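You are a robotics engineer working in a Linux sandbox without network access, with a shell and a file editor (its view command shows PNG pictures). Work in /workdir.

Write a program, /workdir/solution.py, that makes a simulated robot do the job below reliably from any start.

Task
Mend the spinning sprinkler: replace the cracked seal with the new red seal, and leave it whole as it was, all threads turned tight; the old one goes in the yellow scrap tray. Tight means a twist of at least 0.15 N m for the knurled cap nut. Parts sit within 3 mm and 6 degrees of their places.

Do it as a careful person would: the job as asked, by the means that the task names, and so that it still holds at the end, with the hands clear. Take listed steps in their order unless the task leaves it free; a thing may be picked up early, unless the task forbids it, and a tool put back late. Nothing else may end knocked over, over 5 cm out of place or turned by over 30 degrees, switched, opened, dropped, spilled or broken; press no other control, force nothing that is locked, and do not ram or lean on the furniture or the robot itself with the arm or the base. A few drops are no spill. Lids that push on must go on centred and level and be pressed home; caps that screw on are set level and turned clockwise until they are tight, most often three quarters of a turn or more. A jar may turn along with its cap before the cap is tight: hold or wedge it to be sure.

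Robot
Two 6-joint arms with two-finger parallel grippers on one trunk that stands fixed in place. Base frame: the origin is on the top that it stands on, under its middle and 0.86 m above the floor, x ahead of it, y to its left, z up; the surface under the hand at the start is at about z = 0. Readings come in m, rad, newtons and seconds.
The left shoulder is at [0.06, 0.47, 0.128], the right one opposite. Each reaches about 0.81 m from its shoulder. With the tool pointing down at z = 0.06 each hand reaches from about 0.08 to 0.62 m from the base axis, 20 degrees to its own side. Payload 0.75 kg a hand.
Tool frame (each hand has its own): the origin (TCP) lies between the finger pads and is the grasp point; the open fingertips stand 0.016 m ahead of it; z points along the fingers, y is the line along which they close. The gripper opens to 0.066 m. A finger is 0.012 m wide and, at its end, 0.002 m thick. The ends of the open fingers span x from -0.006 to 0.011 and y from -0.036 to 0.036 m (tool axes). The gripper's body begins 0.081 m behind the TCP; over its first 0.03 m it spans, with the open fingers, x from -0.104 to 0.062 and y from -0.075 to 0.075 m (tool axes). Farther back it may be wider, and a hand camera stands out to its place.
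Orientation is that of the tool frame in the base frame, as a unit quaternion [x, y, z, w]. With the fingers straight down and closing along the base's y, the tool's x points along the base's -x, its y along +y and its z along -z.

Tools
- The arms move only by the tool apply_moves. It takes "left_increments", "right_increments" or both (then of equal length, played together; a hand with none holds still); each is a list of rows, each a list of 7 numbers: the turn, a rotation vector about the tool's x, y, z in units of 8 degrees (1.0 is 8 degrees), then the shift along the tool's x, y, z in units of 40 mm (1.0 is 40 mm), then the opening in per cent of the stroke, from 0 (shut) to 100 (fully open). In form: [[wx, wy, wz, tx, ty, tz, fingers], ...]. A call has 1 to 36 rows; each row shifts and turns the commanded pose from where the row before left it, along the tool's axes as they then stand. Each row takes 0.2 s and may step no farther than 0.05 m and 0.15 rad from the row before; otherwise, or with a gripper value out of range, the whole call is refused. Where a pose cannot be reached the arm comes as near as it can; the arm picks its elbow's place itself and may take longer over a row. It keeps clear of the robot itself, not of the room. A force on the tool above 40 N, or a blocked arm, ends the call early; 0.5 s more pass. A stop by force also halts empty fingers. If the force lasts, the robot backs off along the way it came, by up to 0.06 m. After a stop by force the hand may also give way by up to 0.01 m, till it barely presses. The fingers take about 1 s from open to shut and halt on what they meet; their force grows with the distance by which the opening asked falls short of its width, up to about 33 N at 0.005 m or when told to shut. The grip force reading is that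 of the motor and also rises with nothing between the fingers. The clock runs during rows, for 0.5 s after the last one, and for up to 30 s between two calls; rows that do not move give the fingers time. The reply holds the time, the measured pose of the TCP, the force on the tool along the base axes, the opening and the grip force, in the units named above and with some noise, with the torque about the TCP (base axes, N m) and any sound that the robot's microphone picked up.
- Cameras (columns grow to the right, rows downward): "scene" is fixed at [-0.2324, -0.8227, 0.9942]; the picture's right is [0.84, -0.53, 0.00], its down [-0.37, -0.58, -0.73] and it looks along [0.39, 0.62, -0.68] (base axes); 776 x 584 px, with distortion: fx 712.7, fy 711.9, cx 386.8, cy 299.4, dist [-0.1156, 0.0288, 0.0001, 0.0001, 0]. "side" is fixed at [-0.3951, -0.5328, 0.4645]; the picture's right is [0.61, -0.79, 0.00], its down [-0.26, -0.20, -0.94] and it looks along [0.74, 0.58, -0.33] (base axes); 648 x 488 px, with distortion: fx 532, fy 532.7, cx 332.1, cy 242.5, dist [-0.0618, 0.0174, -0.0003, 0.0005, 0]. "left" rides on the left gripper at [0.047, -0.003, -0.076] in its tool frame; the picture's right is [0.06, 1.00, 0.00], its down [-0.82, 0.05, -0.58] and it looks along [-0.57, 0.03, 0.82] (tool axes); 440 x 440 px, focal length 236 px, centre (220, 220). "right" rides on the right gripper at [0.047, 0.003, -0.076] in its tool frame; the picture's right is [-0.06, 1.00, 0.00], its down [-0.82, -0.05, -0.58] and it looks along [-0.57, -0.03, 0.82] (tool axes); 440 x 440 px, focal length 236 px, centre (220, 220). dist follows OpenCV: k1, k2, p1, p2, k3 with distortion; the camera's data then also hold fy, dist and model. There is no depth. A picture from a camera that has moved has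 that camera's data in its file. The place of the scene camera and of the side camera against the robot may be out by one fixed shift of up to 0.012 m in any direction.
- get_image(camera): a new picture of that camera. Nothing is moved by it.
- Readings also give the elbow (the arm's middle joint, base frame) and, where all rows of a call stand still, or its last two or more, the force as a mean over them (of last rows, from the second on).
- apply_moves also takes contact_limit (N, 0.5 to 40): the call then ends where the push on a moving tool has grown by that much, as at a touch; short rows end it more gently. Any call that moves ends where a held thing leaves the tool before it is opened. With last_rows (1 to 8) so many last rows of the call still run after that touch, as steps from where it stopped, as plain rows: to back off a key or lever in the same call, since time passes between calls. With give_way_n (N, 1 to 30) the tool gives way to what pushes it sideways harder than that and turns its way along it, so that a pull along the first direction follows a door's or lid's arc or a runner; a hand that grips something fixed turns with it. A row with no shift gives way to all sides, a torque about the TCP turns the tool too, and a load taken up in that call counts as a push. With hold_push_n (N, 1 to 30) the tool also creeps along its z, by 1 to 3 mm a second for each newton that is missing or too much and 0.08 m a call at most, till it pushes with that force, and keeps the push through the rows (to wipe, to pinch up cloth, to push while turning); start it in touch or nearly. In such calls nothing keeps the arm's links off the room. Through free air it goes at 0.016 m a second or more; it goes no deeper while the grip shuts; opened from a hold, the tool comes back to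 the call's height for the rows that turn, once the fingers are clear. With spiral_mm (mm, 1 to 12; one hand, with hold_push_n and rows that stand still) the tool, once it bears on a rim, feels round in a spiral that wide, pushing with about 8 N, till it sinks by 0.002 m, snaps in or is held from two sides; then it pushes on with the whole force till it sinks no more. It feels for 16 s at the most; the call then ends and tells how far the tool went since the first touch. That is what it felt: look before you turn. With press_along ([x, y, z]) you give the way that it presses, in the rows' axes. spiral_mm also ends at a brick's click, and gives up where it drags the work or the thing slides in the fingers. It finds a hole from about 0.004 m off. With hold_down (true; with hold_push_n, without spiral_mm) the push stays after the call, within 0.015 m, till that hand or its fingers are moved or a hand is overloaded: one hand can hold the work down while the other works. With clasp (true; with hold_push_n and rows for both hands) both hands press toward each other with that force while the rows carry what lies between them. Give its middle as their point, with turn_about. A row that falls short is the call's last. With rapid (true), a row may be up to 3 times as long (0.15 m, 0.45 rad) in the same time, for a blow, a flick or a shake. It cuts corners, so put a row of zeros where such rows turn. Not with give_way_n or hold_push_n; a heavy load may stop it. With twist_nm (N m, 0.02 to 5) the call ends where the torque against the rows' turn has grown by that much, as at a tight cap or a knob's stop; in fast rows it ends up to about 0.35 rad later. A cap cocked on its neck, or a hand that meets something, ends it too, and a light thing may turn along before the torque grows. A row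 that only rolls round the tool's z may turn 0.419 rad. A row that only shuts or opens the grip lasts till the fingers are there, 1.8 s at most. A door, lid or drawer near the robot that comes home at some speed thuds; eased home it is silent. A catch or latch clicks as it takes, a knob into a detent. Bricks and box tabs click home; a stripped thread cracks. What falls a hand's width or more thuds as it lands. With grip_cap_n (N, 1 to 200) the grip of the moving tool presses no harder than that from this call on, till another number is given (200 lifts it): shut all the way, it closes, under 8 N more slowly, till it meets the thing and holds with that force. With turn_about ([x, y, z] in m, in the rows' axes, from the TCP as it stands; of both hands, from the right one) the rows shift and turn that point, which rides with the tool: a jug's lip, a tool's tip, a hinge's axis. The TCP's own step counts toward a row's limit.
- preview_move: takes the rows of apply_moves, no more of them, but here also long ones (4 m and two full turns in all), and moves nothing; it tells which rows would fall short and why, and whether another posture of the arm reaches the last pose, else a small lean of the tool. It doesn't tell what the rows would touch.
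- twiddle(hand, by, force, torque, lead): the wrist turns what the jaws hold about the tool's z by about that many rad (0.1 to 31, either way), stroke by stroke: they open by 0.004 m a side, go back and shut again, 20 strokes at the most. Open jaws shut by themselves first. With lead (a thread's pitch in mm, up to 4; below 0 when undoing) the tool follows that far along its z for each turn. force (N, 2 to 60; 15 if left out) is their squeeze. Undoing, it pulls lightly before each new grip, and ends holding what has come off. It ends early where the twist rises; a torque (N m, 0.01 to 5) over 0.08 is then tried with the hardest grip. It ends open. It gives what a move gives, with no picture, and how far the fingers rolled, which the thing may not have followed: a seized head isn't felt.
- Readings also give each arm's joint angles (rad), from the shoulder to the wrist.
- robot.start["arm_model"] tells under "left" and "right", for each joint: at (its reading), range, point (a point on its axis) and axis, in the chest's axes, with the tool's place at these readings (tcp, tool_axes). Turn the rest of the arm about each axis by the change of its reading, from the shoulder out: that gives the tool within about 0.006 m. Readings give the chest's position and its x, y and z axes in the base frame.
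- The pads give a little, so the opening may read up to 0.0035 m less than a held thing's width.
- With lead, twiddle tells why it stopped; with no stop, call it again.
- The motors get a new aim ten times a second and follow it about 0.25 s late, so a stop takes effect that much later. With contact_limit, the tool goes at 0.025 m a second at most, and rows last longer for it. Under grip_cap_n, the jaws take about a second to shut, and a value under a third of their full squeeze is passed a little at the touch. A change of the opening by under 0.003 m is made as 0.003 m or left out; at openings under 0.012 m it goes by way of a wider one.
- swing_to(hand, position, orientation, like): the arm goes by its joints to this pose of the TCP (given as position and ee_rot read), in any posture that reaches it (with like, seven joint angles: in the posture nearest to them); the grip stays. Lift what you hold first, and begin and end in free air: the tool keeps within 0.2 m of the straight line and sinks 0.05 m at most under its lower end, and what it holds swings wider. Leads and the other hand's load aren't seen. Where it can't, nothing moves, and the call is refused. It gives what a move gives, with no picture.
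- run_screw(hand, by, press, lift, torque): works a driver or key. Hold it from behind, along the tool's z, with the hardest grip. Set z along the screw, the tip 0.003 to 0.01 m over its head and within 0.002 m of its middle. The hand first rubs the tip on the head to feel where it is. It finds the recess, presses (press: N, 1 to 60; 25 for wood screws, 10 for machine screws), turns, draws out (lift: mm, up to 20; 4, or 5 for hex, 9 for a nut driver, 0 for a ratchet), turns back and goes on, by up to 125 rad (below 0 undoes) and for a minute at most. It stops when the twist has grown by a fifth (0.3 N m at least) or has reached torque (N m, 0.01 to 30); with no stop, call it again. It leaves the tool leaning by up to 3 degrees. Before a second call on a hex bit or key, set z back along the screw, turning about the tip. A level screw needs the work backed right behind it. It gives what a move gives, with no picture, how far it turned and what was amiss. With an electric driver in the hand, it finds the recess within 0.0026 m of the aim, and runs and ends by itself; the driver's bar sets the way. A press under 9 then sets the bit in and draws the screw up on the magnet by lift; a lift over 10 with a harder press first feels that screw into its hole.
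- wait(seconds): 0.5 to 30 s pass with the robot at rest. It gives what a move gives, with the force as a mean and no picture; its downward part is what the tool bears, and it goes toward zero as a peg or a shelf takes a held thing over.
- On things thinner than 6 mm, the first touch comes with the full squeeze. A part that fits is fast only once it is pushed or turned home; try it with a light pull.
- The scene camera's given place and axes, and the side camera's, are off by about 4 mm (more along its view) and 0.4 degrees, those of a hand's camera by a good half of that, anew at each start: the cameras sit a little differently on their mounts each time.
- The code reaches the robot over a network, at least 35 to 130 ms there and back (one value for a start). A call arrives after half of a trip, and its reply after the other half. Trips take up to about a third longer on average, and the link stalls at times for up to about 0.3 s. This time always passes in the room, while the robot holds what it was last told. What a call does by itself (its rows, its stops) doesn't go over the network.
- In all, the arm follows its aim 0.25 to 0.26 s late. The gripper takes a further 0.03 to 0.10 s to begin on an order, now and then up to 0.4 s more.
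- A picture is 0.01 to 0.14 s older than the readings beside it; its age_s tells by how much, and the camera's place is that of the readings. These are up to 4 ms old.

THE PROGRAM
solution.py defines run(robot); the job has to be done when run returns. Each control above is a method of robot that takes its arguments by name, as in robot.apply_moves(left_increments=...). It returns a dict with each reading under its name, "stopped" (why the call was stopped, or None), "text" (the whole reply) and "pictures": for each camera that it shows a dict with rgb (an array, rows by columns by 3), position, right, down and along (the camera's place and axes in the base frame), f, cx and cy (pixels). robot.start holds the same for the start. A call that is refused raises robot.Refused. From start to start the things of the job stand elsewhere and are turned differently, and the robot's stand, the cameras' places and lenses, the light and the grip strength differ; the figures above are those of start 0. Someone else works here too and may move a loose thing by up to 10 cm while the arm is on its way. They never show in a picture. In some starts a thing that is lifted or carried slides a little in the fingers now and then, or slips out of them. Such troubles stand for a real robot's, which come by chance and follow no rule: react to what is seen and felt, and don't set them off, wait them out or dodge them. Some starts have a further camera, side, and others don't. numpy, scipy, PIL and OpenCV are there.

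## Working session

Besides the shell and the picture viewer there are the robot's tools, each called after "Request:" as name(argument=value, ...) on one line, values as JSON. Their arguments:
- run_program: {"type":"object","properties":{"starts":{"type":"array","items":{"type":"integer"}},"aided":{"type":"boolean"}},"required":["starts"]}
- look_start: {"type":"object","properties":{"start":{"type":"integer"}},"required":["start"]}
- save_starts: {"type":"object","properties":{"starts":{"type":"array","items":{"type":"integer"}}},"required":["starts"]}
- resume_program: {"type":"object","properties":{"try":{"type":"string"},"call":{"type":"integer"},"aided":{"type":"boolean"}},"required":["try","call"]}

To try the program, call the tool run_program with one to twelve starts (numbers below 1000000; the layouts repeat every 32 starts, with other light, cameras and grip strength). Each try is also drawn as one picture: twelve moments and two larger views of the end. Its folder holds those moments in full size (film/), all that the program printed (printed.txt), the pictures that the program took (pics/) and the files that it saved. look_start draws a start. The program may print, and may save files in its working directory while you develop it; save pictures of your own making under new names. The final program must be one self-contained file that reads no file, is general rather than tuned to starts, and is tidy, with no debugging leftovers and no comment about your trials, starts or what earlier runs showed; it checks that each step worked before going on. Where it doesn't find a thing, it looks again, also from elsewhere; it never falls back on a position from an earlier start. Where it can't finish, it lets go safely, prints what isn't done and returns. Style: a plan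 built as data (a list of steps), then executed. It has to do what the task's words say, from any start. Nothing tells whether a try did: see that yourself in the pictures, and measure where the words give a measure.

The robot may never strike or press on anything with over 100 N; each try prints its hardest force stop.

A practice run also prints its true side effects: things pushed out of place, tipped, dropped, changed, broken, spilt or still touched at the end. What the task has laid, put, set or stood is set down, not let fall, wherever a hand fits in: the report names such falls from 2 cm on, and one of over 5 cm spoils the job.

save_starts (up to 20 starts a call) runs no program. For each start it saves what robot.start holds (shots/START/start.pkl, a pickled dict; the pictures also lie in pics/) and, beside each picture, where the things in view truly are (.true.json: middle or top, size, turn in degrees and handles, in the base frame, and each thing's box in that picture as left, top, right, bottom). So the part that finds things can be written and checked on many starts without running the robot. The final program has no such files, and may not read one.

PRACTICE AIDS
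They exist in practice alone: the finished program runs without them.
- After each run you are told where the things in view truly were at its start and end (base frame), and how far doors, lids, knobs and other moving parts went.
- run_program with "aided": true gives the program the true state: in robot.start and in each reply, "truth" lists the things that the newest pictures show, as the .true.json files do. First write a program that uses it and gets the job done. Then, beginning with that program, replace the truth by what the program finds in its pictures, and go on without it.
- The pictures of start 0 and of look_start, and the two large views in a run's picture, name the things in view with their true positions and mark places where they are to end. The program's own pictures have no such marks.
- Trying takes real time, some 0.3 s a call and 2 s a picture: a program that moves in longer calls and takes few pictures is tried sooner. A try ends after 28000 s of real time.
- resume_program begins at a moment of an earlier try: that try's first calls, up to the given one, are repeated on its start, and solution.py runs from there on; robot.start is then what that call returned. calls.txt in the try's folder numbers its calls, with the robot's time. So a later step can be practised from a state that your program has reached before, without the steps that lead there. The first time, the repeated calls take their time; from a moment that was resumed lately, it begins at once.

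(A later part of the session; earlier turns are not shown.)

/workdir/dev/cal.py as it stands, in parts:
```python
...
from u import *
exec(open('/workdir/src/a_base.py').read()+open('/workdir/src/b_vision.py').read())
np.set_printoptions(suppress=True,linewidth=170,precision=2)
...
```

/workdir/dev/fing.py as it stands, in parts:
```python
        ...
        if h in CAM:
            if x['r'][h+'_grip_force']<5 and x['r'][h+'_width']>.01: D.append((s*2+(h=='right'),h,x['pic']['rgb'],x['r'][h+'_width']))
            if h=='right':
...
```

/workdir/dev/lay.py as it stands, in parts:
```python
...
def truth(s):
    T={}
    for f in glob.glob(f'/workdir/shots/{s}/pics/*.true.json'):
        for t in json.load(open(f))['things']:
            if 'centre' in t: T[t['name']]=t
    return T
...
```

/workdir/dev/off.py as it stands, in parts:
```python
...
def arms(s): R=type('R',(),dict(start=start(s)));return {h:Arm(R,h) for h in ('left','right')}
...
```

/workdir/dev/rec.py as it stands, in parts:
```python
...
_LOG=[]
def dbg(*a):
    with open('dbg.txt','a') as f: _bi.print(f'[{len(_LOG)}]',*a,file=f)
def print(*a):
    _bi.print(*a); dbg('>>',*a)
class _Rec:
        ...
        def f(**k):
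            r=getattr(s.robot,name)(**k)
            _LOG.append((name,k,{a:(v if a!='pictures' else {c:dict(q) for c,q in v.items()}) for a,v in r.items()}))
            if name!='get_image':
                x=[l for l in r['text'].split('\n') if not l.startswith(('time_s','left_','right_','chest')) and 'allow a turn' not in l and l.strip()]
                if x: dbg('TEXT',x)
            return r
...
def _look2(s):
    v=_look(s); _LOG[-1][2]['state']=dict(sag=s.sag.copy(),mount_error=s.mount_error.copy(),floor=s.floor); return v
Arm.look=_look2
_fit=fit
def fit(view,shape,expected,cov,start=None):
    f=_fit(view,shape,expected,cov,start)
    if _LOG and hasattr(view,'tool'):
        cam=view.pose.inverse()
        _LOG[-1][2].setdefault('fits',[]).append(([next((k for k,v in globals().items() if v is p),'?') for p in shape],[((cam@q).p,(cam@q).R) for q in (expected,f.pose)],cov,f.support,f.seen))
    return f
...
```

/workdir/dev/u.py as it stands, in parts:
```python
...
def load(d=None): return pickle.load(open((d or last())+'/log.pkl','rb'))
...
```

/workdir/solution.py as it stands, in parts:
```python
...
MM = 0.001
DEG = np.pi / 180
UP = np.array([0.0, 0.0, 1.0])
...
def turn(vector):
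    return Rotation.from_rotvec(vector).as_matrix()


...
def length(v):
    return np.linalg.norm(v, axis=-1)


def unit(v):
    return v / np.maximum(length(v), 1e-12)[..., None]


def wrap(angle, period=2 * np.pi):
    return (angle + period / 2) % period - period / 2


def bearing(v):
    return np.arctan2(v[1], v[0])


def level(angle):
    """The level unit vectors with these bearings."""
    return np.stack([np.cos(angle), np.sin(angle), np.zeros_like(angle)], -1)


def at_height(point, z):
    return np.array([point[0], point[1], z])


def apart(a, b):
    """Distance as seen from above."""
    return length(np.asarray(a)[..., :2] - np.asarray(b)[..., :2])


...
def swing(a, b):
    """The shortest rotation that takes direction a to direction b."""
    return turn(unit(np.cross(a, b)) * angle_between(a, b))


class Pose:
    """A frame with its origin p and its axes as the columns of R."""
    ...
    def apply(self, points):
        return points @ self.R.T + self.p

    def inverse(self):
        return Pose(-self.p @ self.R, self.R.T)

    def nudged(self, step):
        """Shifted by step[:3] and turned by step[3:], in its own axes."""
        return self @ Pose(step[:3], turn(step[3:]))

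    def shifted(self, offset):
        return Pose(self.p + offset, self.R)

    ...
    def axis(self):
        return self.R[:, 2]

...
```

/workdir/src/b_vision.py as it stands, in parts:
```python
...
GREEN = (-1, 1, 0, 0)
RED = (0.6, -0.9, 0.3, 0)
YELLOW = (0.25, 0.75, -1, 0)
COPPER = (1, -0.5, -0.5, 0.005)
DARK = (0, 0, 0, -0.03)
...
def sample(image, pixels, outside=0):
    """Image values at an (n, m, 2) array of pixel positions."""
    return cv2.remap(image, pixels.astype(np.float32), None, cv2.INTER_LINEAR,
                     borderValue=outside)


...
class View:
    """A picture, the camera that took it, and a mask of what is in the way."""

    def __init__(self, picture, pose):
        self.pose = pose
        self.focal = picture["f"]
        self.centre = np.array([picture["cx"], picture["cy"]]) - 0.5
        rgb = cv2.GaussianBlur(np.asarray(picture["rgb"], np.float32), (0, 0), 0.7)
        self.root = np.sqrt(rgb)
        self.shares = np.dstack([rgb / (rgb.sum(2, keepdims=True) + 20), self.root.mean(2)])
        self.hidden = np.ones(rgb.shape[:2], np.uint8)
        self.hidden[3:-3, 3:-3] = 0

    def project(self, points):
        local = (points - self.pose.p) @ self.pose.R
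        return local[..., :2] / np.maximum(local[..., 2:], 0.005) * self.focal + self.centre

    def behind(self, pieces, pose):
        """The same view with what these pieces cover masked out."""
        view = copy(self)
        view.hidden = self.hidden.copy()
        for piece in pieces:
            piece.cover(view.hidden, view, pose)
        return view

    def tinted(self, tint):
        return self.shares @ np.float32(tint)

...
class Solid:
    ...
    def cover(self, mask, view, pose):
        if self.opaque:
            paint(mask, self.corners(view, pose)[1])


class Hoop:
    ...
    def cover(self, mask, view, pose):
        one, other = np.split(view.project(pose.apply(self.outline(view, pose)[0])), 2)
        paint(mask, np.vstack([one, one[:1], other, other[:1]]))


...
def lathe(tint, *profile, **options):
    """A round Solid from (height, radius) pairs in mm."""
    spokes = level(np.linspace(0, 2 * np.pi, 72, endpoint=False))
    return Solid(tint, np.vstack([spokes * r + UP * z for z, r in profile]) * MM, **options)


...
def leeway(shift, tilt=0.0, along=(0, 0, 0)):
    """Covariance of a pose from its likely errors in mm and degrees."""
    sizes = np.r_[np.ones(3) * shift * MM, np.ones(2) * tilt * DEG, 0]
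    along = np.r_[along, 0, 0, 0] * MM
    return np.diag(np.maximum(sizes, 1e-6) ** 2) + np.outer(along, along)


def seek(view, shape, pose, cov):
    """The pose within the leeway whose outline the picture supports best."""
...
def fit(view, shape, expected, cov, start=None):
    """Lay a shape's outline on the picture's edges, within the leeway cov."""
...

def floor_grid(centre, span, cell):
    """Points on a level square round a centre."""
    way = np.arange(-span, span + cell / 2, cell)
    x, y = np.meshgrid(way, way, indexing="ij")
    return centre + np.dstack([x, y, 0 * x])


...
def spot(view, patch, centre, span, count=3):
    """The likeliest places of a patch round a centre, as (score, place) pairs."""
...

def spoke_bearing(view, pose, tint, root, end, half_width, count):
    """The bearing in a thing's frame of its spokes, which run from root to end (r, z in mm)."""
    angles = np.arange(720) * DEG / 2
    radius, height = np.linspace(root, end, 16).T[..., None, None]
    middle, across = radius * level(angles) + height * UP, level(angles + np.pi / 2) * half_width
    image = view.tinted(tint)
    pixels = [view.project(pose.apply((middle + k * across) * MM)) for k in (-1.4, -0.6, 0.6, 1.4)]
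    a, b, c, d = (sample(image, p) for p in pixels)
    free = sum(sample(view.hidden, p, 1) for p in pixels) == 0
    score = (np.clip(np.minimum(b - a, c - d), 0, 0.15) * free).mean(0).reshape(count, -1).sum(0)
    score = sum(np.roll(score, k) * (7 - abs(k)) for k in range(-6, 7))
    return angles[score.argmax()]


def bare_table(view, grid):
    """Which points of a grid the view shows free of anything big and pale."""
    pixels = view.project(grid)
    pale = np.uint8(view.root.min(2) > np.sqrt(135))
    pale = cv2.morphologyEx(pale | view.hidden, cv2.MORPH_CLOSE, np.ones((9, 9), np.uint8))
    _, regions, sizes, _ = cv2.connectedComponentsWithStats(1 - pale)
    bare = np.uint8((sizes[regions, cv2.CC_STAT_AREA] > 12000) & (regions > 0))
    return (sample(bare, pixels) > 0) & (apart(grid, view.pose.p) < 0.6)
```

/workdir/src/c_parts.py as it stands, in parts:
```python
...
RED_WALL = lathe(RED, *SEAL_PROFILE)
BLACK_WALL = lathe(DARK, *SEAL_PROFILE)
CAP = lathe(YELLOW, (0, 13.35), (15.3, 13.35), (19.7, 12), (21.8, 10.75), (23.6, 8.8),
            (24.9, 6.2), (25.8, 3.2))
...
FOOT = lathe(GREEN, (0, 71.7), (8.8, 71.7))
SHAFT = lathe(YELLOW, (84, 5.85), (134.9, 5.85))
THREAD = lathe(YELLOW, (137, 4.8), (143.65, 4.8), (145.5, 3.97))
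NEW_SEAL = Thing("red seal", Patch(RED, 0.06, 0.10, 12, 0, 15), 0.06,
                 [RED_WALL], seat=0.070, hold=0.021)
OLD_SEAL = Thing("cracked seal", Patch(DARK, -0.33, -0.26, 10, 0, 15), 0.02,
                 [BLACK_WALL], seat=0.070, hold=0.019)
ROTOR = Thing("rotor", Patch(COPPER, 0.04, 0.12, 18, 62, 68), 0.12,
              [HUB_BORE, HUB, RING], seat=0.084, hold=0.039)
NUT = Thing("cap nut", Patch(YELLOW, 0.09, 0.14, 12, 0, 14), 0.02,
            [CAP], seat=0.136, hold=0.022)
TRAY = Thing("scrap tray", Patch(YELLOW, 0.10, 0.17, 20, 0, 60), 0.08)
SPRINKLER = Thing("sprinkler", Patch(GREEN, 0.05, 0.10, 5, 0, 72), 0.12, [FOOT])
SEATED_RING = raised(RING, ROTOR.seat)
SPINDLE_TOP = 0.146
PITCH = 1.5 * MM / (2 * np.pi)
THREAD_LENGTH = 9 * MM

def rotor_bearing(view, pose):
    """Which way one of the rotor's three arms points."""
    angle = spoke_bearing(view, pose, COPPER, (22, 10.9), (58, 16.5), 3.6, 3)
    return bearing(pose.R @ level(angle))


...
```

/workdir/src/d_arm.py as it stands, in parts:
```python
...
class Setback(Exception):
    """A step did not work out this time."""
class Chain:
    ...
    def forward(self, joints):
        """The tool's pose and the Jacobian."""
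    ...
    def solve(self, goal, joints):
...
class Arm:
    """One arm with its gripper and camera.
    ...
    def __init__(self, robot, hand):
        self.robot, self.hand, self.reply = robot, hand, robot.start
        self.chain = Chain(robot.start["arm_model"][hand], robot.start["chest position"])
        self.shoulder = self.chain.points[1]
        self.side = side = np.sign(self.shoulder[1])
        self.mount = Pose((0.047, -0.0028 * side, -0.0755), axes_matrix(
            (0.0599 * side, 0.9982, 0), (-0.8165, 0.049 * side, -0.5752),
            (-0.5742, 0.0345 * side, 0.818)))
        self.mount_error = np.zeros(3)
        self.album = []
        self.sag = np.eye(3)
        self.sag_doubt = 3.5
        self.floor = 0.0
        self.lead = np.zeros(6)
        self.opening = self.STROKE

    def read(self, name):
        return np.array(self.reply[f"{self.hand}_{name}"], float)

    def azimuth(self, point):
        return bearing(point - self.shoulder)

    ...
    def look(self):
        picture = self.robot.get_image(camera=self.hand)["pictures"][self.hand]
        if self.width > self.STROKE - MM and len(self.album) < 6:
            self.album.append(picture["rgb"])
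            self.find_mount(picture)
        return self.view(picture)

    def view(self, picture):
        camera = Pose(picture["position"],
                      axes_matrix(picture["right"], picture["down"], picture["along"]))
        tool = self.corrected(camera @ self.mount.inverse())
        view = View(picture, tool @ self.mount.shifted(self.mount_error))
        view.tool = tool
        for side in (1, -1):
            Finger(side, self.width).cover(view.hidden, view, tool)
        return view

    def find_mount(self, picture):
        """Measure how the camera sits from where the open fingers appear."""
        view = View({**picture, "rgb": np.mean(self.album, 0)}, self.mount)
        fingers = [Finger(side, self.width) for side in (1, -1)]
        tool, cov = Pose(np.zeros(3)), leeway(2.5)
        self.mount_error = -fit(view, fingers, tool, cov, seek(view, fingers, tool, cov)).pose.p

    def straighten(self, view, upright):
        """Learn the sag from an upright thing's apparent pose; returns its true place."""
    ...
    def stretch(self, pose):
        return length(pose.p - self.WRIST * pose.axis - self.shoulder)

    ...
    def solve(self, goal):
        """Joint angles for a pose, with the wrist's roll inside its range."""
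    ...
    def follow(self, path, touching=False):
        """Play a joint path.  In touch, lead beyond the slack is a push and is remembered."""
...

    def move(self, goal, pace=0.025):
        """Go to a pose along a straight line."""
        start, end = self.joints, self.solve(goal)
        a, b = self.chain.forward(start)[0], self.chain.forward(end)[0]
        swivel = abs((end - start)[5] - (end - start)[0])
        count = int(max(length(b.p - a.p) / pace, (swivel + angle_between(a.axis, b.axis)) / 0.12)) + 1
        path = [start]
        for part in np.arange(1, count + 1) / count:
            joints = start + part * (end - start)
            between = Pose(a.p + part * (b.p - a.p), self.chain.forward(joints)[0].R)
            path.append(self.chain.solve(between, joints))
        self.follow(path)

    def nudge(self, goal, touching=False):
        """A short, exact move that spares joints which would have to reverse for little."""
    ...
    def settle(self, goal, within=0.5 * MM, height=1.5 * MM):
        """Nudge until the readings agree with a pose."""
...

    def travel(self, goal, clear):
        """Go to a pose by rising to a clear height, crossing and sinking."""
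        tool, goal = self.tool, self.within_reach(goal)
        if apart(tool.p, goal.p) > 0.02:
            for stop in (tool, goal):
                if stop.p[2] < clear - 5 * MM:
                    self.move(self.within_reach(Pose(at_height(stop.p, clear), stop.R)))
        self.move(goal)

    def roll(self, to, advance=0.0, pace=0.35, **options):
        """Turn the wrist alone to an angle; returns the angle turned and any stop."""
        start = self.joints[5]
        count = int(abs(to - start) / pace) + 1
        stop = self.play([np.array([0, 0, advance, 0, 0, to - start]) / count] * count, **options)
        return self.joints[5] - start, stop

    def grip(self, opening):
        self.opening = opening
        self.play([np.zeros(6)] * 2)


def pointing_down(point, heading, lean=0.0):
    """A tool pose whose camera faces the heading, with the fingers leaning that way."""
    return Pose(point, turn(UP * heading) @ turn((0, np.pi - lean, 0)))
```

View /workdir/v.png

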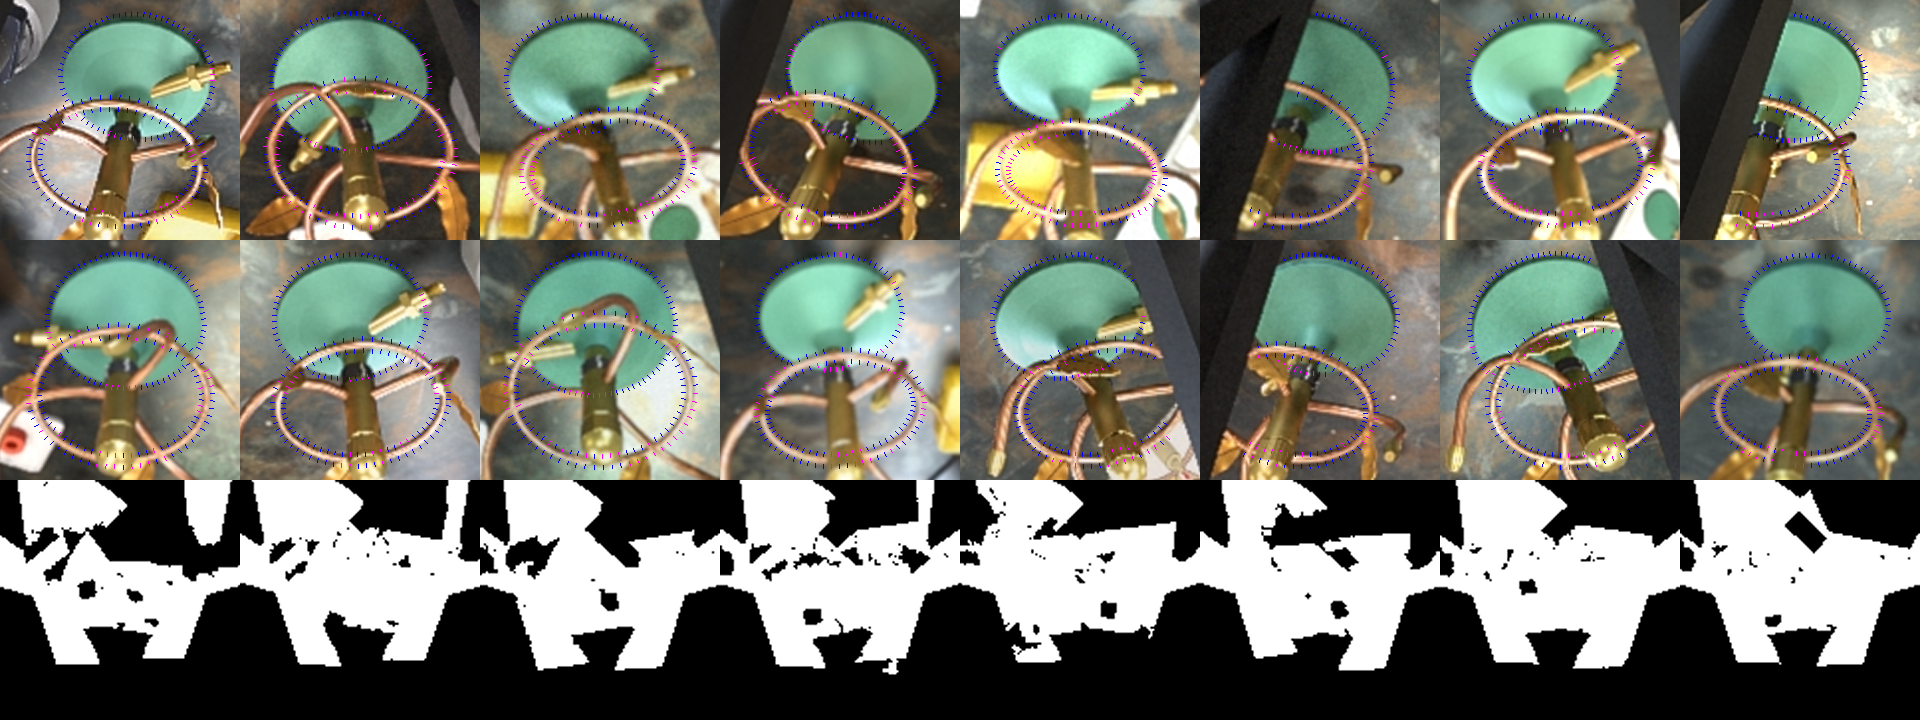

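```bash
cd /workdir && python3 - <<'E'
s=open('src/b_vision.py').read()
a=s.index('def spoke_bearing');b=s.index('def bare_table')
s=s[:a]+'''def spoke_bearing(sightings, tint, root, end, half_width, count):
    """The bearing of a thing's spokes, which run from root to end (r, z in mm).

    sightings: (view, the thing's pose in that view) pairs.
    """
    angles = np.arange(720) * DEG / 2
    radius, height = np.linspace(root, end, 16).T[..., None, None]
    middle, across = radius * level(angles) + height * UP, level(angles + np.pi / 2) * half_width
    score = 0
    for view, pose in sightings:
        pose, image = Pose(pose.p, swing(UP, pose.axis)), view.tinted(tint)
        lines = [view.project(pose.apply((middle + k * across) * MM)) for k in (-1.4, -0.6, 0.6, 1.4)]
        a, b, c, d = (sample(image, line) for line in lines)
        free = sum(sample(view.hidden, line, 1) for line in lines) == 0
        score += (np.clip(np.minimum(b - a, c - d), 0, 0.15) * free).mean(0)
    score = score.reshape(count, -1).sum(0)
    return angles[sum(np.roll(score, k) * (7 - abs(k)) for k in range(-6, 7)).argmax()]


'''+s[b:]
s=s.replace('''        self.pose = pose
        self.focal''','''        self.picture, self.pose, self.tool = picture, pose, tool
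        self.focal''').replace("def __init__(self, picture, pose):","def __init__(self, picture, pose, tool):").replace('"""A picture, the camera that took it, and a mask of what is in the way."""','"""A picture, the poses of its camera and tool, and a mask of what is in the way."""')
s=s.replace('''def floor_grid(''','''def match(view, shape, expected, cov):
    return fit(view, shape, expected, cov, seek(view, shape, expected, cov))


def floor_grid(''')
open('src/b_vision.py','w').write(s)
s=open('src/c_parts.py').read()
a=s.index('def rotor_bearing')
s=s[:a]+'''def rotor_bearing(*sightings):
    """Which way one of the rotor's three arms points."""
    return spoke_bearing(sightings, COPPER, (22, 10.9), (58, 16.5), 3.6, 3)


def hose_bearing(*sightings):
    """Which way the foot's hose connector points."""
    return spoke_bearing(sightings, (0, 1, -1, 0), (22, 55), (48, 55), 6.5, 1)


'''
open('src/c_parts.py','w').write(s)
s=open('src/d_arm.py').read()
s=s.replace('''self.mount.shifted(self.mount_error))
        view.tool = tool
''','''self.mount.shifted(self.mount_error), tool)
''').replace('''        view = View({**picture, "rgb": np.mean(self.album, 0)}, self.mount)
''','''        tool = Pose(np.zeros(3))
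        view = View({**picture, "rgb": np.mean(self.album, 0)}, self.mount, tool)
''').replace('''        tool, cov = Pose(np.zeros(3)), leeway(2.5)
        self.mount_error = -fit(view, fingers, tool, cov, seek(view, fingers, tool, cov)).pose.p
''','''        self.mount_error = -match(view, fingers, tool, leeway(2.5)).pose.p
''').replace("        self.sag_doubt = 3.5\n","")
s=s.replace('''    def travel(self''','''    def creep(self, goal, step, lag=3.5 * MM):
        """Go straight up or down to a pose; gives up (False) once the hand lags behind."""
        start = self.tool.p[2]
        count = int(abs(goal.p[2] - start) / step) + 1
        for height in np.linspace(start, goal.p[2], count + 1)[1:]:
            self.nudge(Pose(at_height(goal.p, height), goal.R), touching=True)
            dbg('   creep', (self.tool.p - at_height(goal.p, height)) / MM, round(self.tool.p[2] / MM, 1), self.read('wrist_force'), self.read('moment'))
            if (height - self.tool.p[2]) * np.sign(goal.p[2] - start) > lag:
                return False
        return True

    def ease(self):
        """Stop pushing."""
        self.follow([self.joints] * 2)

    def travel(self''')
open('src/d_arm.py','w').write(s)
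s=open('dev/rec.py').read()
s=s.replace("if _LOG and hasattr(view,'tool'):","if _LOG and not isinstance(shape[0],Finger):")
s=s.replace("floor=s.floor); return v","floor=s.floor)\n    T=[(t['name'].split()[-2][:3]+t['name'].split()[-1][:3],*[round(c*1e3) for c in t['centre'][:2]],round(t['foot_top_z'][0]*1e3),round(t['yaw']),t['tilt']) for t in _LOG[-1][2].get('truth') or [] if 'centre' in t]\n    N=[t for t in T if _SEEN.get(t[0])!=t];_SEEN.update({t[0]:t for t in T})\n    if N: dbg('TRUE',*[' '.join(map(str,t))+' |' for t in N])\n    return v").replace("_LOG=[]","_LOG=[];_SEEN={}")
open('dev/rec.py','w').write(s)
E
cat > src/e_job.py <<'E'
# ------------------------------------------------------------------- the job

CRUISE = 0.235
POST = np.array([-0.015, 0.0, 0.0])
MIDDLE = np.array([0.15, 0.0, 0.0])
WIDE, AJAR = 0.046, 0.038
THIRD = 2 * np.pi / 3

# Where a hand looks over the table from: bearing from its shoulder toward the
# middle (degrees), distance, height and lean (degrees).  It rests at the first.
LOOKOUTS = [(20, 0.22, 0.30, 0), (75, 0.22, 0.28, -10), (52, 0.30, 0.29, 0), (105, 0.24, 0.29, -10),
            (75, 0.40, 0.26, 0), (52, 0.46, 0.26, 0), (135, 0.24, 0.30, 0)]


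class Job:
    """What is known of the things, and the skills that the plan is made of."""

    def __init__(self, robot):
        self.arms = [Arm(robot, hand) for hand in ("left", "right")]
        self.arm = self.arms[0]
        self.places = {SPRINKLER: MIDDLE}
        self.bulky = np.zeros((0, 3))
        self.stack = [OLD_SEAL, ROTOR, NUT]
        self.held = None
        self.grasp = None
        self.hose = self.rotor_mark = self.rotor_turn = 0.0
        self.unscrewed = 0.0

    # Getting about

    def go_to_lookout(self, index):
        angle, distance, height, lean = LOOKOUTS[index]
        angle *= -self.arm.side * DEG
        point = at_height(self.arm.shoulder + distance * level(angle), height)
        self.arm.travel(pointing_down(point, angle, lean * DEG), 0.28)

    def use(self, arm):
        if arm is not self.arm:
            self.go_to_lookout(0)
            self.arm = arm

    def use_arm_for(self, *places):
        def effort(arm):
            return max(0.46, *apart(places, arm.shoulder)) - 0.01 * (arm is self.arm)
        self.use(min(self.arms, key=effort))

    def travel(self, goal):
        """Cross to a pose above the sprinkler's height and wide of the robot's post."""
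        arm, start = self.arm, self.arm.tool
        way = start.p + np.linspace(0, 1, 21)[:, None] * (goal.p - start.p)
        gaps = apart(way, POST)
        if gaps.min() < min(0.19, gaps[0], gaps[-1]) - 5 * MM:
            corner = POST + 0.19 * level(bearing(way[gaps.argmin()] - POST))
            arm.travel(Pose(at_height(corner, arm.floor + CRUISE), start.R), arm.floor + CRUISE)
        arm.travel(goal, arm.floor + CRUISE)

    def look_at(self, place, back=0.03, aside=0.0):
        heading = self.arm.azimuth(place)
        point = place - back * level(heading) + aside * level(heading + np.pi / 2)
        self.travel(pointing_down(at_height(point, self.arm.floor + CRUISE), heading))
        return self.arm.look()

    def gap_to_bulky(self, points):
        return apart(points[..., None, :], self.bulky).min(-1, initial=1)

    def headings(self, place):
        """The headings that the wrist allows at a place, the easiest first."""
        return self.arm.azimuth(place) + np.array(sorted(range(-150, 151, 2), key=abs)) * DEG

    def heading_at(self, place, headings=None):
        """The heading that best keeps the gripper's body off tall things at a place."""
        headings = self.headings(place) if headings is None else headings
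        body = np.array([[0.104, 0, 0], [0.09, 0.05, 0], [0.09, -0.05, 0], [0.02, 0.08, 0],
                         [0.02, -0.08, 0], [-0.06, 0.04, 0], [-0.06, -0.04, 0]])
        body = place + body @ turn(-UP * headings[:, None])
        sprinkler = SPRINKLER.room if ROTOR in self.stack else 0.02
        gap = np.minimum.reduce([apart(body, POST) - 0.04, self.gap_to_bulky(body) + 0.02,
                                 apart(body, self.arm.shoulder) - 0.09,
                                 apart(body, self.places[SPRINKLER]) - sprinkler]).min(1)
        return headings[np.argmax(gap >= min(gap.max(), 0.035))]

    def heading_over_spindle(self, part):
        """A heading from which neither hose connector nor rotor arm confuses the spindle."""
        headings = self.headings(self.places[SPRINKLER])
        good = np.abs(wrap(headings - self.hose)) > 38 * DEG
        if part is ROTOR:
            good &= np.abs(wrap(headings + np.pi - self.hose - self.rotor_turn, THIRD)) > 20 * DEG
        return headings[good.argmax()]

    def lean_for(self, part, heading):
        """The least lean of the fingers with which the arm gets a part over the spindle."""
        point = at_height(self.places[SPRINKLER], self.arm.floor + SPINDLE_TOP + part.hold + 0.02)
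        leans = [0] if part is NUT else np.array([0, 4, 8, 12, 16, 20]) * DEG
        return min(leans, key=lambda lean: max(
            Arm.STRETCH, self.arm.stretch(pointing_down(point, heading, lean))))

    def parking(self, part, reserved=()):
        """A free place on the table, with room for the hand, near the sprinkler."""
        grid = floor_grid(MIDDLE, 0.5, 0.01).reshape(-1, 3)
        grid = grid[(np.abs(grid[:, 0] - 0.13) < 0.215) & (np.abs(grid[:, 1]) < 0.46)
                    & (np.abs(apart(grid, self.arm.shoulder) - 0.36) < 0.14)]
        room = max(part.room, 0.04)
        gaps = [self.gap_to_bulky(grid) - max(room, 0.08), apart(grid, POST) - max(room, 0.09) - 0.06,
                apart(grid, self.arm.shoulder) - room - 0.1, apart(grid, self.places[SPRINKLER]) - 0.22]
        gaps += [apart(grid, place) - thing.room - room
                 for thing, place in [*self.places.items(), *reserved] if thing is not part]
        merit = np.minimum(np.min(gaps, 0), 0.035) - 0.03 * apart(grid, self.places[SPRINKLER])
        dbg('parking', part.name, grid[merit.argmax()], np.array(gaps)[:, merit.argmax()])
        return at_height(grid[merit.argmax()], self.arm.floor)

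    # Finding things

    def find_sprinkler(self, view, span, doubt):
        """Fit the sprinkler, whose uprightness also shows the arm's sag (doubt, in degrees)."""
        arm, fits = self.arm, []
        shape = [SEATED_RING, FOOT] if ROTOR in self.stack else [THREAD, SHAFT, FOOT]
        near = at_height(self.places[SPRINKLER], arm.floor)
        for _, place in spot(view, SPRINKLER.patch, near, span, 2):
            ray = unit(place - view.pose.p)
            cov = leeway(6, 0, ray * (5 + 6 * doubt))
            foot = Pose(fit(view, [FOOT], Pose(place), cov + leeway(0, doubt),
                            seek(view, [FOOT], Pose(place), cov)).pose.p)
            fits.append(fit(view, shape, foot, leeway(6, doubt),
                            seek(view, shape, foot, leeway(0, doubt, ray * doubt))))
        best = max(fits, key=lambda found: found.support, default=None)
        if best is None or best.support < 0.48 or best.seen < 0.3:
            dbg('no sprinkler', best and best[2:])
            return None
        self.places[SPRINKLER] = base = arm.straighten(view, best.pose)
        dbg('sight', arm.hand, base / MM, best.pose.axis[:2] / DEG, np.array(best[2:]))
        arm.floor = base[2]
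        return base

    def sight(self, view, doubt=1.0):
        """Where the middle of the sprinkler's foot stands."""
        base = self.find_sprinkler(view, 0.12, doubt)
        if base is None:
            raise Setback("the sprinkler is not where it was")
        return base

    def find(self, view, thing, span):
        """The pose of a thing on the table near its last place, or None."""
        near = at_height(self.places.get(thing, MIDDLE), self.arm.floor)
        found = []
        for score, place in spot(view, thing.patch, near, span, 5):
            if self.gap_to_bulky(place) < 0.01:
                continue
            if not thing.shape:
                found.append((score + 0.2, Pose(place)))
                continue
            best = match(view, thing.shape, Pose(place), leeway(3, 1, 7 * unit(place - view.pose.p)))
            if best.seen > 0.5:
                found.append((best.support, best.pose))
        merit, pose = max(found, key=lambda entry: entry[0], default=(0, None))
        dbg('find', thing.name, np.array([f[0] for f in found]), pose and pose.p / MM, pose and pose.axis[:2] / DEG)
        if merit < 0.6:
            return None
        self.places[thing] = pose.p
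        if thing is ROTOR:
            self.follow_rotor(view, pose)
        return pose

    def follow_rotor(self, view, pose):
        """Keep track of which way one and the same arm of the rotor points."""
        self.rotor_mark += wrap(rotor_bearing((view, pose)) - self.rotor_mark, THIRD)

    def search(self, thing):
        """Look for a thing from every lookout of both arms."""
        for arm in sorted(self.arms, key=lambda other: other is not self.arm):
            self.use(arm)
            arm.grip(Arm.STROKE)
            for index in [*range(1, len(LOOKOUTS)), 0]:
                self.go_to_lookout(index)
                if self.find(arm.look(), thing, 0.45):
                    return
        raise Setback(f"the {thing.name} is nowhere to be seen")

    def locate(self, thing, *destinations):
        """Bring an arm that also reaches the destinations over a thing; returns its pose."""
        for _ in range(3):
            before = self.places[thing]
            self.use_arm_for(before, *destinations)
            pose = self.find(self.look_at(before), thing, 0.15)
            if pose is None:
                self.search(thing)
            elif apart(pose.p, before) < 0.04:
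                return pose
        raise Setback(f"the {thing.name} cannot be made out")

    def survey(self):
        """Find the things, and the places where something bulky stands."""
        grid, views = floor_grid(MIDDLE, 0.6, 0.01), []
        for self.arm in self.arms:
            self.arm.grip(Arm.STROKE)
            self.go_to_lookout(0)
        for arm in self.arms:
            self.use(arm)
            pictures = [arm.look().picture]
            for index in range(1, len(LOOKOUTS)):
                self.go_to_lookout(index)
                view = arm.look()
                pictures.append(view.picture)
                if self.find_sprinkler(view, 0.4, 3.5) is not None:
                    break
            views += [arm.view(picture) for picture in pictures]
        if self.places[SPRINKLER] is MIDDLE:
            raise Setback("the sprinkler is nowhere to be seen")
        taken = np.uint8(~np.any([bare_table(view, grid) for view in views], 0))
        taken = cv2.morphologyEx(taken, cv2.MORPH_OPEN, np.ones((12, 12), np.uint8))
        self.bulky = grid[taken > 0]
        for thing in (TRAY, NEW_SEAL):
            if not any(self.find(view, thing, 0.4) for view in views):
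                self.search(thing)

    def study_sprinkler(self):
        """Look at the sprinkler from both sides to learn which way it is turned."""
        sightings = []
        for aside in (0.05, -0.05):
            view = self.look_at(self.places[SPRINKLER], 0.01, aside)
            sightings.append((view, Pose(self.sight(view, 1.5))))
        self.hose = hose_bearing(*sightings)
        if ROTOR in self.stack:
            self.rotor_mark = rotor_bearing(*[(view, pose.shifted(UP * ROTOR.seat))
                                              for view, pose in sightings])
        dbg('study', self.hose / DEG, self.rotor_mark / DEG)

    def note_assembly(self):
        self.use_arm_for(self.places[SPRINKLER])
        self.study_sprinkler()
        self.rotor_turn = self.rotor_mark - self.hose

    def height_on_spindle(self, view, part, expected=0.0, doubt=2):
        """How far above its seat a part is seen on the spindle, or None."""
        base = self.places[SPRINKLER]
        if part is not NUT:
            view = view.behind([THREAD] if part is ROTOR else [THREAD, SHAFT], Pose(base))
        found = match(view, part.shape, Pose(base + UP * (part.seat + expected)),
                      leeway((0.4, 0.4, doubt), 0.7))
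        dbg('on spindle', part.name, (found.pose.p - base - UP * part.seat) / MM, np.array(found[2:]))
        return found.pose.p[2] - base[2] - part.seat if found.support > 0.5 else None

    # Handling parts

    def plan_grasp(self, part, lean):
        """Choose how the part is to sit in the tool frame."""
        tool = pointing_down(np.zeros(3), 0, lean)
        pads = tool.apply(np.array([0.5 * MM if part is NUT else 2 * MM, 0, 0.015]))
        self.grasp = tool.inverse() @ Pose(pads - UP * (part.hold - 0.015))

    def carrying(self, point, heading):
        """The tool's pose when the part in its grasp stands upright on a point."""
        turned = pointing_down(point, heading).R
        turned = swing(turned @ self.grasp.axis, UP) @ turned
        return Pose(point - turned @ self.grasp.p, turned)

    def is_holding(self):
        return self.arm.opening == 0 and 0.02 < self.arm.width < 0.033

    def close_on(self, part):
        self.arm.grip(0)
        dbg('grip', part.name, self.arm.width, self.arm.read('grip_force'))
        if not self.is_holding():
            raise Setback(f"the fingers missed the {part.name}")

    def check_grasp(self):
        """Measure how the held part sits; returns the view with that part masked out."""
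        if not self.is_holding():
            raise Setback(f"the {self.held.name} has slipped out")
        view = self.arm.look()
        found = match(view, self.held.shape, view.tool @ self.grasp, leeway((2.5, 0.7, 2.5), (2, 4)))
        dbg('held', self.held.name, (view.tool.inverse() @ found.pose).p / MM, (view.tool.inverse() @ found.pose).axis[:2] / DEG, np.array(found[2:]))
        if found.support < 0.5:
            raise Setback(f"the {self.held.name} sits askew in the fingers")
        self.grasp = view.tool.inverse() @ found.pose
        return view.behind(self.held.shape, found.pose)

    def let_go(self, height):
        """Open and rise straight to a height above the table."""
        arm = self.arm
        arm.ease()
        arm.grip(AJAR)
        self.held = None
        arm.move(Pose(at_height(arm.tool.p, arm.floor + height), arm.tool.R), 0.015)

    def pick_up(self, part):
        """Take a part from the table in the grasp in which it is to go on."""
        place = self.locate(part, self.places[SPRINKLER]).p
        arm, fitting = self.arm, self.heading_over_spindle(part)
        headings = self.headings(place)
        if part is ROTOR:
            wanted = fitting - self.hose - self.rotor_turn + self.rotor_mark
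            misses = np.abs(wrap(headings - wanted, THIRD)) + 0.2 * np.abs(wrap(headings - wanted))
            headings = headings[[misses.argmin()]]
        heading = self.heading_at(place, headings)
        self.plan_grasp(part, self.lean_for(part, fitting))
        arm.grip(WIDE)
        for gap in (0.07, 0.03):
            self.travel(self.carrying(place + UP * gap, heading))
            pose = self.find(arm.look(), part, 0.04)
            if pose is None or apart(pose.p, place) > gap / 3:
                raise Setback(f"the {part.name} has been moved")
            place = pose.p
        arm.move(self.carrying(place + UP * 8 * MM, heading), 0.01)
        arm.settle(self.carrying(place, heading), 0.8 * MM, 1.2 * MM)
        self.close_on(part)
        self.held = part
        arm.move(arm.tool.shifted(UP * 0.03), 0.01)
        self.check_grasp()

    def put_down(self, place, heading):
        """Lower the held part until it stands, and let it go."""
        arm, part = self.arm, self.held
        self.travel(self.carrying(place + UP * 0.04, heading))
        arm.move(self.carrying(place + UP * 0.012, heading), 0.01)
        if arm.creep(self.carrying(place - UP * 0.022, heading), 3 * MM):
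            raise Setback(f"the {part.name} met no surface")
        self.places[part] = (arm.tool @ self.grasp).p
        self.let_go(0.1)

    # Taking the sprinkler apart

    def grip_nut(self, roll):
        """Turn the open hand to a roll angle and grip the nut on the spindle's axis."""
        arm = self.arm
        self.plan_grasp(NUT, 0)
        if apart(arm.tool.p, self.places[SPRINKLER]) > 6 * MM or arm.tool.p[2] > arm.floor + 0.19:
            self.use_arm_for(self.places[SPRINKLER])
            arm, heading = self.arm, self.arm.azimuth(self.places[SPRINKLER])
            arm.grip(WIDE)
            base = self.sight(self.look_at(self.places[SPRINKLER]), 1.5)
            self.travel(self.carrying(base + UP * 0.17, heading))
        else:
            arm.grip(AJAR)
        arm.roll(roll)
        view = arm.look()
        base = self.sight(view, 0.3)
        rise = min(self.unscrewed * PITCH, THREAD_LENGTH)
        self.height_on_spindle(view, NUT, rise)  # dbg
        arm.settle(self.carrying(base + UP * (NUT.seat + rise), arm.heading), 0.7 * MM)
        self.close_on(NUT)

    def unscrew(self):
        for _ in range(12):
            self.grip_nut(Arm.ROLL)
            arm, floor = self.arm, self.arm.floor
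            turned, stop = arm.roll(-Arm.ROLL, -2 * Arm.ROLL * PITCH)
            self.unscrewed -= turned
            dbg('stroke', self.unscrewed, stop, arm.read('moment'), arm.width)
            if self.unscrewed * PITCH < THREAD_LENGTH + 0.2 * MM:
                continue
            start = arm.tool
            if arm.creep(start.shifted(UP * 0.014), 3 * MM, 5 * MM):
                if self.sight(arm.look(), 0.5)[2] < floor + 4 * MM:
                    return
            arm.nudge(start)
        raise Setback("the cap nut does not come off")

    def pull_off(self, part):
        base = self.places[SPRINKLER]
        self.use_arm_for(base, self.places[TRAY] if part is OLD_SEAL else base)
        arm, heading = self.arm, self.heading_over_spindle(part)
        self.plan_grasp(part, self.lean_for(part, heading))
        arm.grip(WIDE)
        self.travel(self.carrying(at_height(base, arm.floor + 0.195 - part.hold), heading))
        base = self.sight(arm.look(), 1.5)
        self.travel(self.carrying(base + UP * (0.175 - part.hold), heading))
        view = arm.look()
        base = self.sight(view, 0.5)
        if apart(self.carrying(base, heading).p, arm.tool.p) > 0.01:
            raise Setback("the sprinkler has been moved")
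        arm.move(self.carrying(base + UP * (part.seat + 8 * MM), heading), 0.012)
        arm.settle(self.carrying(base + UP * part.seat, heading), 0.7 * MM)
        self.close_on(part)
        if part is ROTOR:
            self.follow_rotor(view, Pose(base + UP * part.seat))
        arm.move(arm.tool.shifted(UP * 0.012), 4 * MM)
        self.sight(arm.look(), 0.3)  # dbg
        arm.move(self.carrying(base + UP * (SPINDLE_TOP + 0.015), heading), 6 * MM)

    def take_off(self, part):
        if part is NUT:
            self.unscrew()
        else:
            self.pull_off(part)
        self.stack.remove(part)
        self.held = part
        self.check_grasp()

    def set_aside(self, part):
        if part in self.stack:
            self.take_off(part)
        if self.held:
            reserved = [(ROTOR, self.parking(ROTOR))] if ROTOR in self.stack else []
            place = self.parking(part, reserved)
            heading = self.heading_at(place)
            if part is ROTOR:
                self.rotor_mark += heading - self.arm.heading
            self.put_down(place, heading)
            if self.find(self.arm.look(), part, 0.04):
                return
        self.locate(part)

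    def scrap(self, part):
        if part in self.stack:
            self.take_off(part)
        tray = self.find(self.look_at(self.places[TRAY], 0.0), TRAY, 0.15)
        tray = self.find(self.look_at(self.places[TRAY], 0.01), TRAY, 0.15)
        self.put_down(tray.p + UP * 4 * MM, self.heading_at(tray.p))
        self.find(self.arm.look(), part, 0.04)

    # Putting it together

    def line_up(self, part):
        """Hold the part just over the spindle's tip; returns the hand's heading."""
        arm, heading = self.arm, self.heading_over_spindle(part)
        base = at_height(self.places[SPRINKLER], arm.floor)
        self.travel(self.carrying(base + UP * (SPINDLE_TOP + 0.035), heading))
        for gap, doubt in ((0.02, 1.5), (8 * MM, 0.5), (4 * MM, 0.1)):
            view = self.check_grasp()
            base = self.sight(view, doubt)
            if part is ROTOR and gap > 5 * MM:
                seen = rotor_bearing((view, view.tool @ self.grasp))
                heading = arm.heading + wrap(self.hose + self.rotor_turn - seen, THIRD)
            goal = self.carrying(base + UP * (SPINDLE_TOP + gap), heading)
            if gap > 0.01:
                arm.move(goal, 0.01)
            else:
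                arm.settle(goal, 0.4 * MM if gap < 5 * MM else 1.5 * MM, 2 * MM)
            dbg('  lined', (arm.tool.p - goal.p) / MM)
        return heading

    def feel_in(self, goal):
        """Sink to a pose, rubbing round in small circles wherever the part catches."""
        arm = self.arm
        for _ in range(4):
            if arm.creep(goal, 2 * MM):
                return True
            caught = arm.tool.p[2]
            arm.look()  # dbg
            for index in range(14):
                offset = level(arm.heading + index * 1.1) * (0.8 + 0.1 * index) * MM
                arm.nudge(Pose(at_height(goal.p + offset, caught - 3 * MM), goal.R), touching=True)
                dbg('   rub', offset[:2] / MM, (arm.tool.p - at_height(goal.p, caught)) / MM)
                if arm.tool.p[2] < caught - 1.8 * MM:
                    goal = Pose(at_height(arm.tool.p, goal.p[2]), goal.R)
                    break
            else:
                return False
        return False

    def slide_on(self, part):
        if not self.held:
            if part is ROTOR:
                self.use_arm_for(self.places[SPRINKLER], self.places[ROTOR])
                self.study_sprinkler()
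            self.pick_up(part)
        arm, heading = self.arm, self.line_up(part)
        base = self.places[SPRINKLER]
        if not self.feel_in(self.carrying(base + UP * (SPINDLE_TOP - 0.022), heading)):
            raise Setback(f"the {part.name} does not go onto the spindle")
        self.sight(arm.look(), 0.1)  # dbg
        seat = self.carrying(base + UP * (part.seat - 0.01), heading)
        arm.creep(Pose(at_height(arm.tool.p, seat.p[2]), seat.R), 5 * MM, 6 * MM)
        self.stack.append(part)
        self.places.pop(part)
        self.let_go(0.175)
        view = arm.look()
        self.sight(view, 0.5)
        height = self.height_on_spindle(view, part)
        if height is None or height > 2 * MM:
            raise Setback(f"the {part.name} is not on its seat")

    def start_nut(self):
        if not self.held:
            self.pick_up(NUT)
        arm, heading = self.arm, self.line_up(NUT)
        base = self.places[SPRINKLER]
        arm.creep(self.carrying(base + UP * NUT.seat, heading), 2 * MM)
        rest = at_height(base, (arm.tool @ self.grasp).p[2] - 2 * MM)
        dbg('nut rests', (rest[2] - base[2]) / MM + 2)
        arm.look()  # dbg
        for angle in (0.5, 1.0, 1.5):
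            arm.move(self.carrying(rest, heading - angle), touching=True)
        arm.look()  # dbg
        self.unscrewed = THREAD_LENGTH / PITCH - 1.5
        self.stack.append(NUT)
        self.places.pop(NUT)
        self.held = None
        arm.ease()

    def tighten(self):
        for _ in range(12):
            self.grip_nut(-Arm.ROLL)
            arm = self.arm
            turned, stop = arm.roll(Arm.ROLL, 2 * Arm.ROLL * PITCH, 0.25, twist_nm=0.2)
            self.unscrewed = max(self.unscrewed - turned, 0)
            dbg('stroke', self.unscrewed, turned, stop, arm.read('moment'), arm.width)
            if stop:
                break
        self.let_go(0.2)
        view = arm.look()
        self.sight(view, 0.5)
        self.height_on_spindle(view, NUT)

    def withdraw(self):
        self.go_to_lookout(0)


Step = namedtuple("Step", "title skill arguments", defaults=[()])

PLAN = [
    Step("find the things", Job.survey),
    Step("note how the sprinkler is put together", Job.note_assembly),
    Step("unscrew the cap nut and set it aside", Job.set_aside, (NUT,)),
    Step("lift off the rotor and set it aside", Job.set_aside, (ROTOR,)),
    Step("put the cracked seal in the scrap tray", Job.scrap, (OLD_SEAL,)),
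    Step("fit the red seal", Job.slide_on, (NEW_SEAL,)),
    Step("put the rotor back", Job.slide_on, (ROTOR,)),
    Step("start the cap nut on its thread", Job.start_nut),
    Step("turn the cap nut tight", Job.tighten),
    Step("take the hands away", Job.withdraw),
]


def run(robot):
    job = Job(robot)
    for step in PLAN:
        dbg('=====', step.title, job.arm.reply['time_s'])
        try:
            step.skill(job, *step.arguments)
        except Setback as trouble:
            print(f"{step.title}: {trouble}")
            job.arm.look()
            return
E
python3 - <<'E'
s=open('/workdir/src/d_arm.py').read()
s=s.replace("def move(self, goal, pace=0.025):","def move(self, goal, pace=0.025, touching=False):").replace("        self.follow(path)\n","        self.follow(path, touching)\n")
open('/workdir/src/d_arm.py','w').write(s)
E
cat > build.sh <<'E'
#!/bin/sh
# build.sh [final]
cd /workdir
if [ "$1" = final ]; then cat src/*.py | grep -v -E '^\s*dbg\(|# dbg$' > solution.py; else cat src/*.py dev/rec.py > solution.py; fi
python3 -c "import ast;ast.parse(open('solution.py').read())" && wc -l solution.py
E
chmod +x build.sh; ./build.sh
cat > dev/fake.py <<'E'
"""kinematic stand-in with a crude painter, only to catch typos"""
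import pickle,sys,os
sys.path.insert(0,'/workdir/dev');from lay import truth
os.makedirs('/tmp/fk',exist_ok=True);os.chdir('/tmp/fk');open('dbg.txt','w')
exec(open('/workdir/solution.py').read())
Arm.SLACK=Arm.SLACK*1e-3;Arm.DROOP=Arm.DROOP*0;Arm.NOT_WORTH_REVERSING=Arm.SLACK*0
class R:
    class Refused(Exception): pass
    def __init__(s,n):
        s.start=pickle.load(open(f'/workdir/shots/{n}/start.pkl','rb'));s.r=dict(s.start,text='',stopped=None);s.r.pop('pictures')
        s.A={h:Arm(s,h) for h in ('left','right')};s.q={h:a.joints for h,a in s.A.items()};s.c={h:a.tool for h,a in s.A.items()};T=truth(n);s.base=at_height(T['knurled cap nut']['centre'],0)
        s.P={p:Pose(s.base+UP*p.seat) for p in (OLD_SEAL,ROTOR,NUT)};s.P[NEW_SEAL]=Pose(at_height(T['red seal']['centre'],0));s.tray=at_height(T.get('yellow scrap tray',{'centre':[.152,-.067]})['centre'],0);s.held=None;s.n=0
    def get_image(s,camera):
        a=s.A[camera];a.reply=s.r;c=a.tool@a.mount;p=dict(s.start['pictures'][camera],position=c.p,right=c.R[:,0],down=c.R[:,1],along=c.R[:,2]);v=a.view(p);im=np.full((440,440,3),110,np.uint8)
        col={GREEN:(90,170,130),RED:(210,60,50),YELLOW:(190,165,70),COPPER:(210,140,100),DARK:(40,40,40)}
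        L=[(lathe(YELLOW,(20,60)),Pose(s.tray)),(FOOT,Pose(s.base)),(BLACK_WALL,s.P[OLD_SEAL]),(RED_WALL,s.P[NEW_SEAL]),(SHAFT,Pose(s.base)),(THREAD,Pose(s.base))]+[(x,s.P[ROTOR]) for x in ROTOR.shape[::-1]]+[(CAP,s.P[NUT])]+([(x,s.P[s.held[0]]) for x in s.held[0].shape[::-1]] if s.held else [])
        for x,P in L:
            m=np.zeros((440,440),np.uint8)
            if c.inverse().apply(P.p)[2]>.03: x.cover(m,v,P);im[cv2.erode(m,cv2.getStructuringElement(2,(5,5)))>0]=col[x.tint]
        im[cv2.erode(v.hidden,np.ones((5,5),np.uint8))>0]=30
        return dict(pictures={camera:dict(p,rgb=im)},text='')
    def apply_moves(s,**k):
        s.r=dict(s.r,stopped=None)
        for h,a in s.A.items():
            for r in k.get(h+'_increments',[]):
                r=np.array(r);assert length(r[3:6])*.04<.05 and length(r[:3])*8*DEG<(.15 if r[:2].any() else .419),r
                s.c[h]=P=s.c[h].nudged(np.r_[r[3:6]*.04,r[:3]*8*DEG])
                if s.held: P=P.shifted(UP*max(0,-(P@s.held[1]).p[2]))
                s.q[h]=q=a.chain.solve(P,s.q[h]);w=r[6]*.00066
                if length(a.chain.forward(q)[0].p-P.p)>.002 or abs(q[5])>3.05 or q[4]>2.19: dbg('LIMIT',P.p,q)
                if w>.03: s.held=None
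                elif not s.held: s.held=next(((p,P.inverse()@Q) for p,Q in s.P.items() if length(Q.p+UP*p.hold-P.p)<.008),None)
                if s.held: w=.027;s.P[s.held[0]]=P@s.held[1]
                s.r.update({h+'_joint angles':np.insert(q*a.chain.signs,2,0),h+'_position':P.p,h+'_ee_rot':Rotation.from_matrix(P.R).as_quat(),h+'_width':w})
            if 'twist_nm' in k and h+'_increments' in k:
                s.n+=1
                if s.n>6: s.r.update({'stopped':'twist',h+'_moment':[0,0,.3]})
        return s.r
run(R(int(sys.argv[1])))
E
time python3 dev/fake.py 0; grep -v -E "creep|stroke|grip|on spindle cap|sight" /tmp/fk/dbg.txt | cut -c1-130 | tail -12
```

```text
1311 solution.py
lift off the rotor and set it aside: the sprinkler is not where it was
[12] find scrap tray [0.91 0.5 ] [ 266.   -256.      1.74] [0. 0.]
[12] find red seal [1.   1.   0.77] [213.17 133.02   5.13] [ 0.01 -0.09]
[12] ===== note how the sprinkler is put together 0.0
[16] study 71.0 91.0
[16] ===== unscrew the cap nut and set it aside 0.0
[64] held cap nut [-0.05 -0.05 21.01] [-0.73 -0.1 ] [0.78 0.78]
[64] parking rotor [ 0.03 -0.23  0.  ] [0.02 0.05 0.02 0.04 0.02 0.04 0.23]
[64] parking cap nut [ 0.33 -0.4   0.  ] [0.07 0.38 0.14 0.15 0.21 0.04 0.45 0.18]
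[78] find cap nut [0.98 0.96 1.  ] [ 329.4  -399.98    3.66] [-0.23 -0.01]
[78] ===== lift off the rotor and set it aside 0.0
[90] no sprinkler (np.float64(0.43283582089552236), 0.67)
[90] >> lift off the rotor and set it aside: the sprinkler is not where it was
real	0m5.401s
user	0m5.203s
sys	0m0.634s
```

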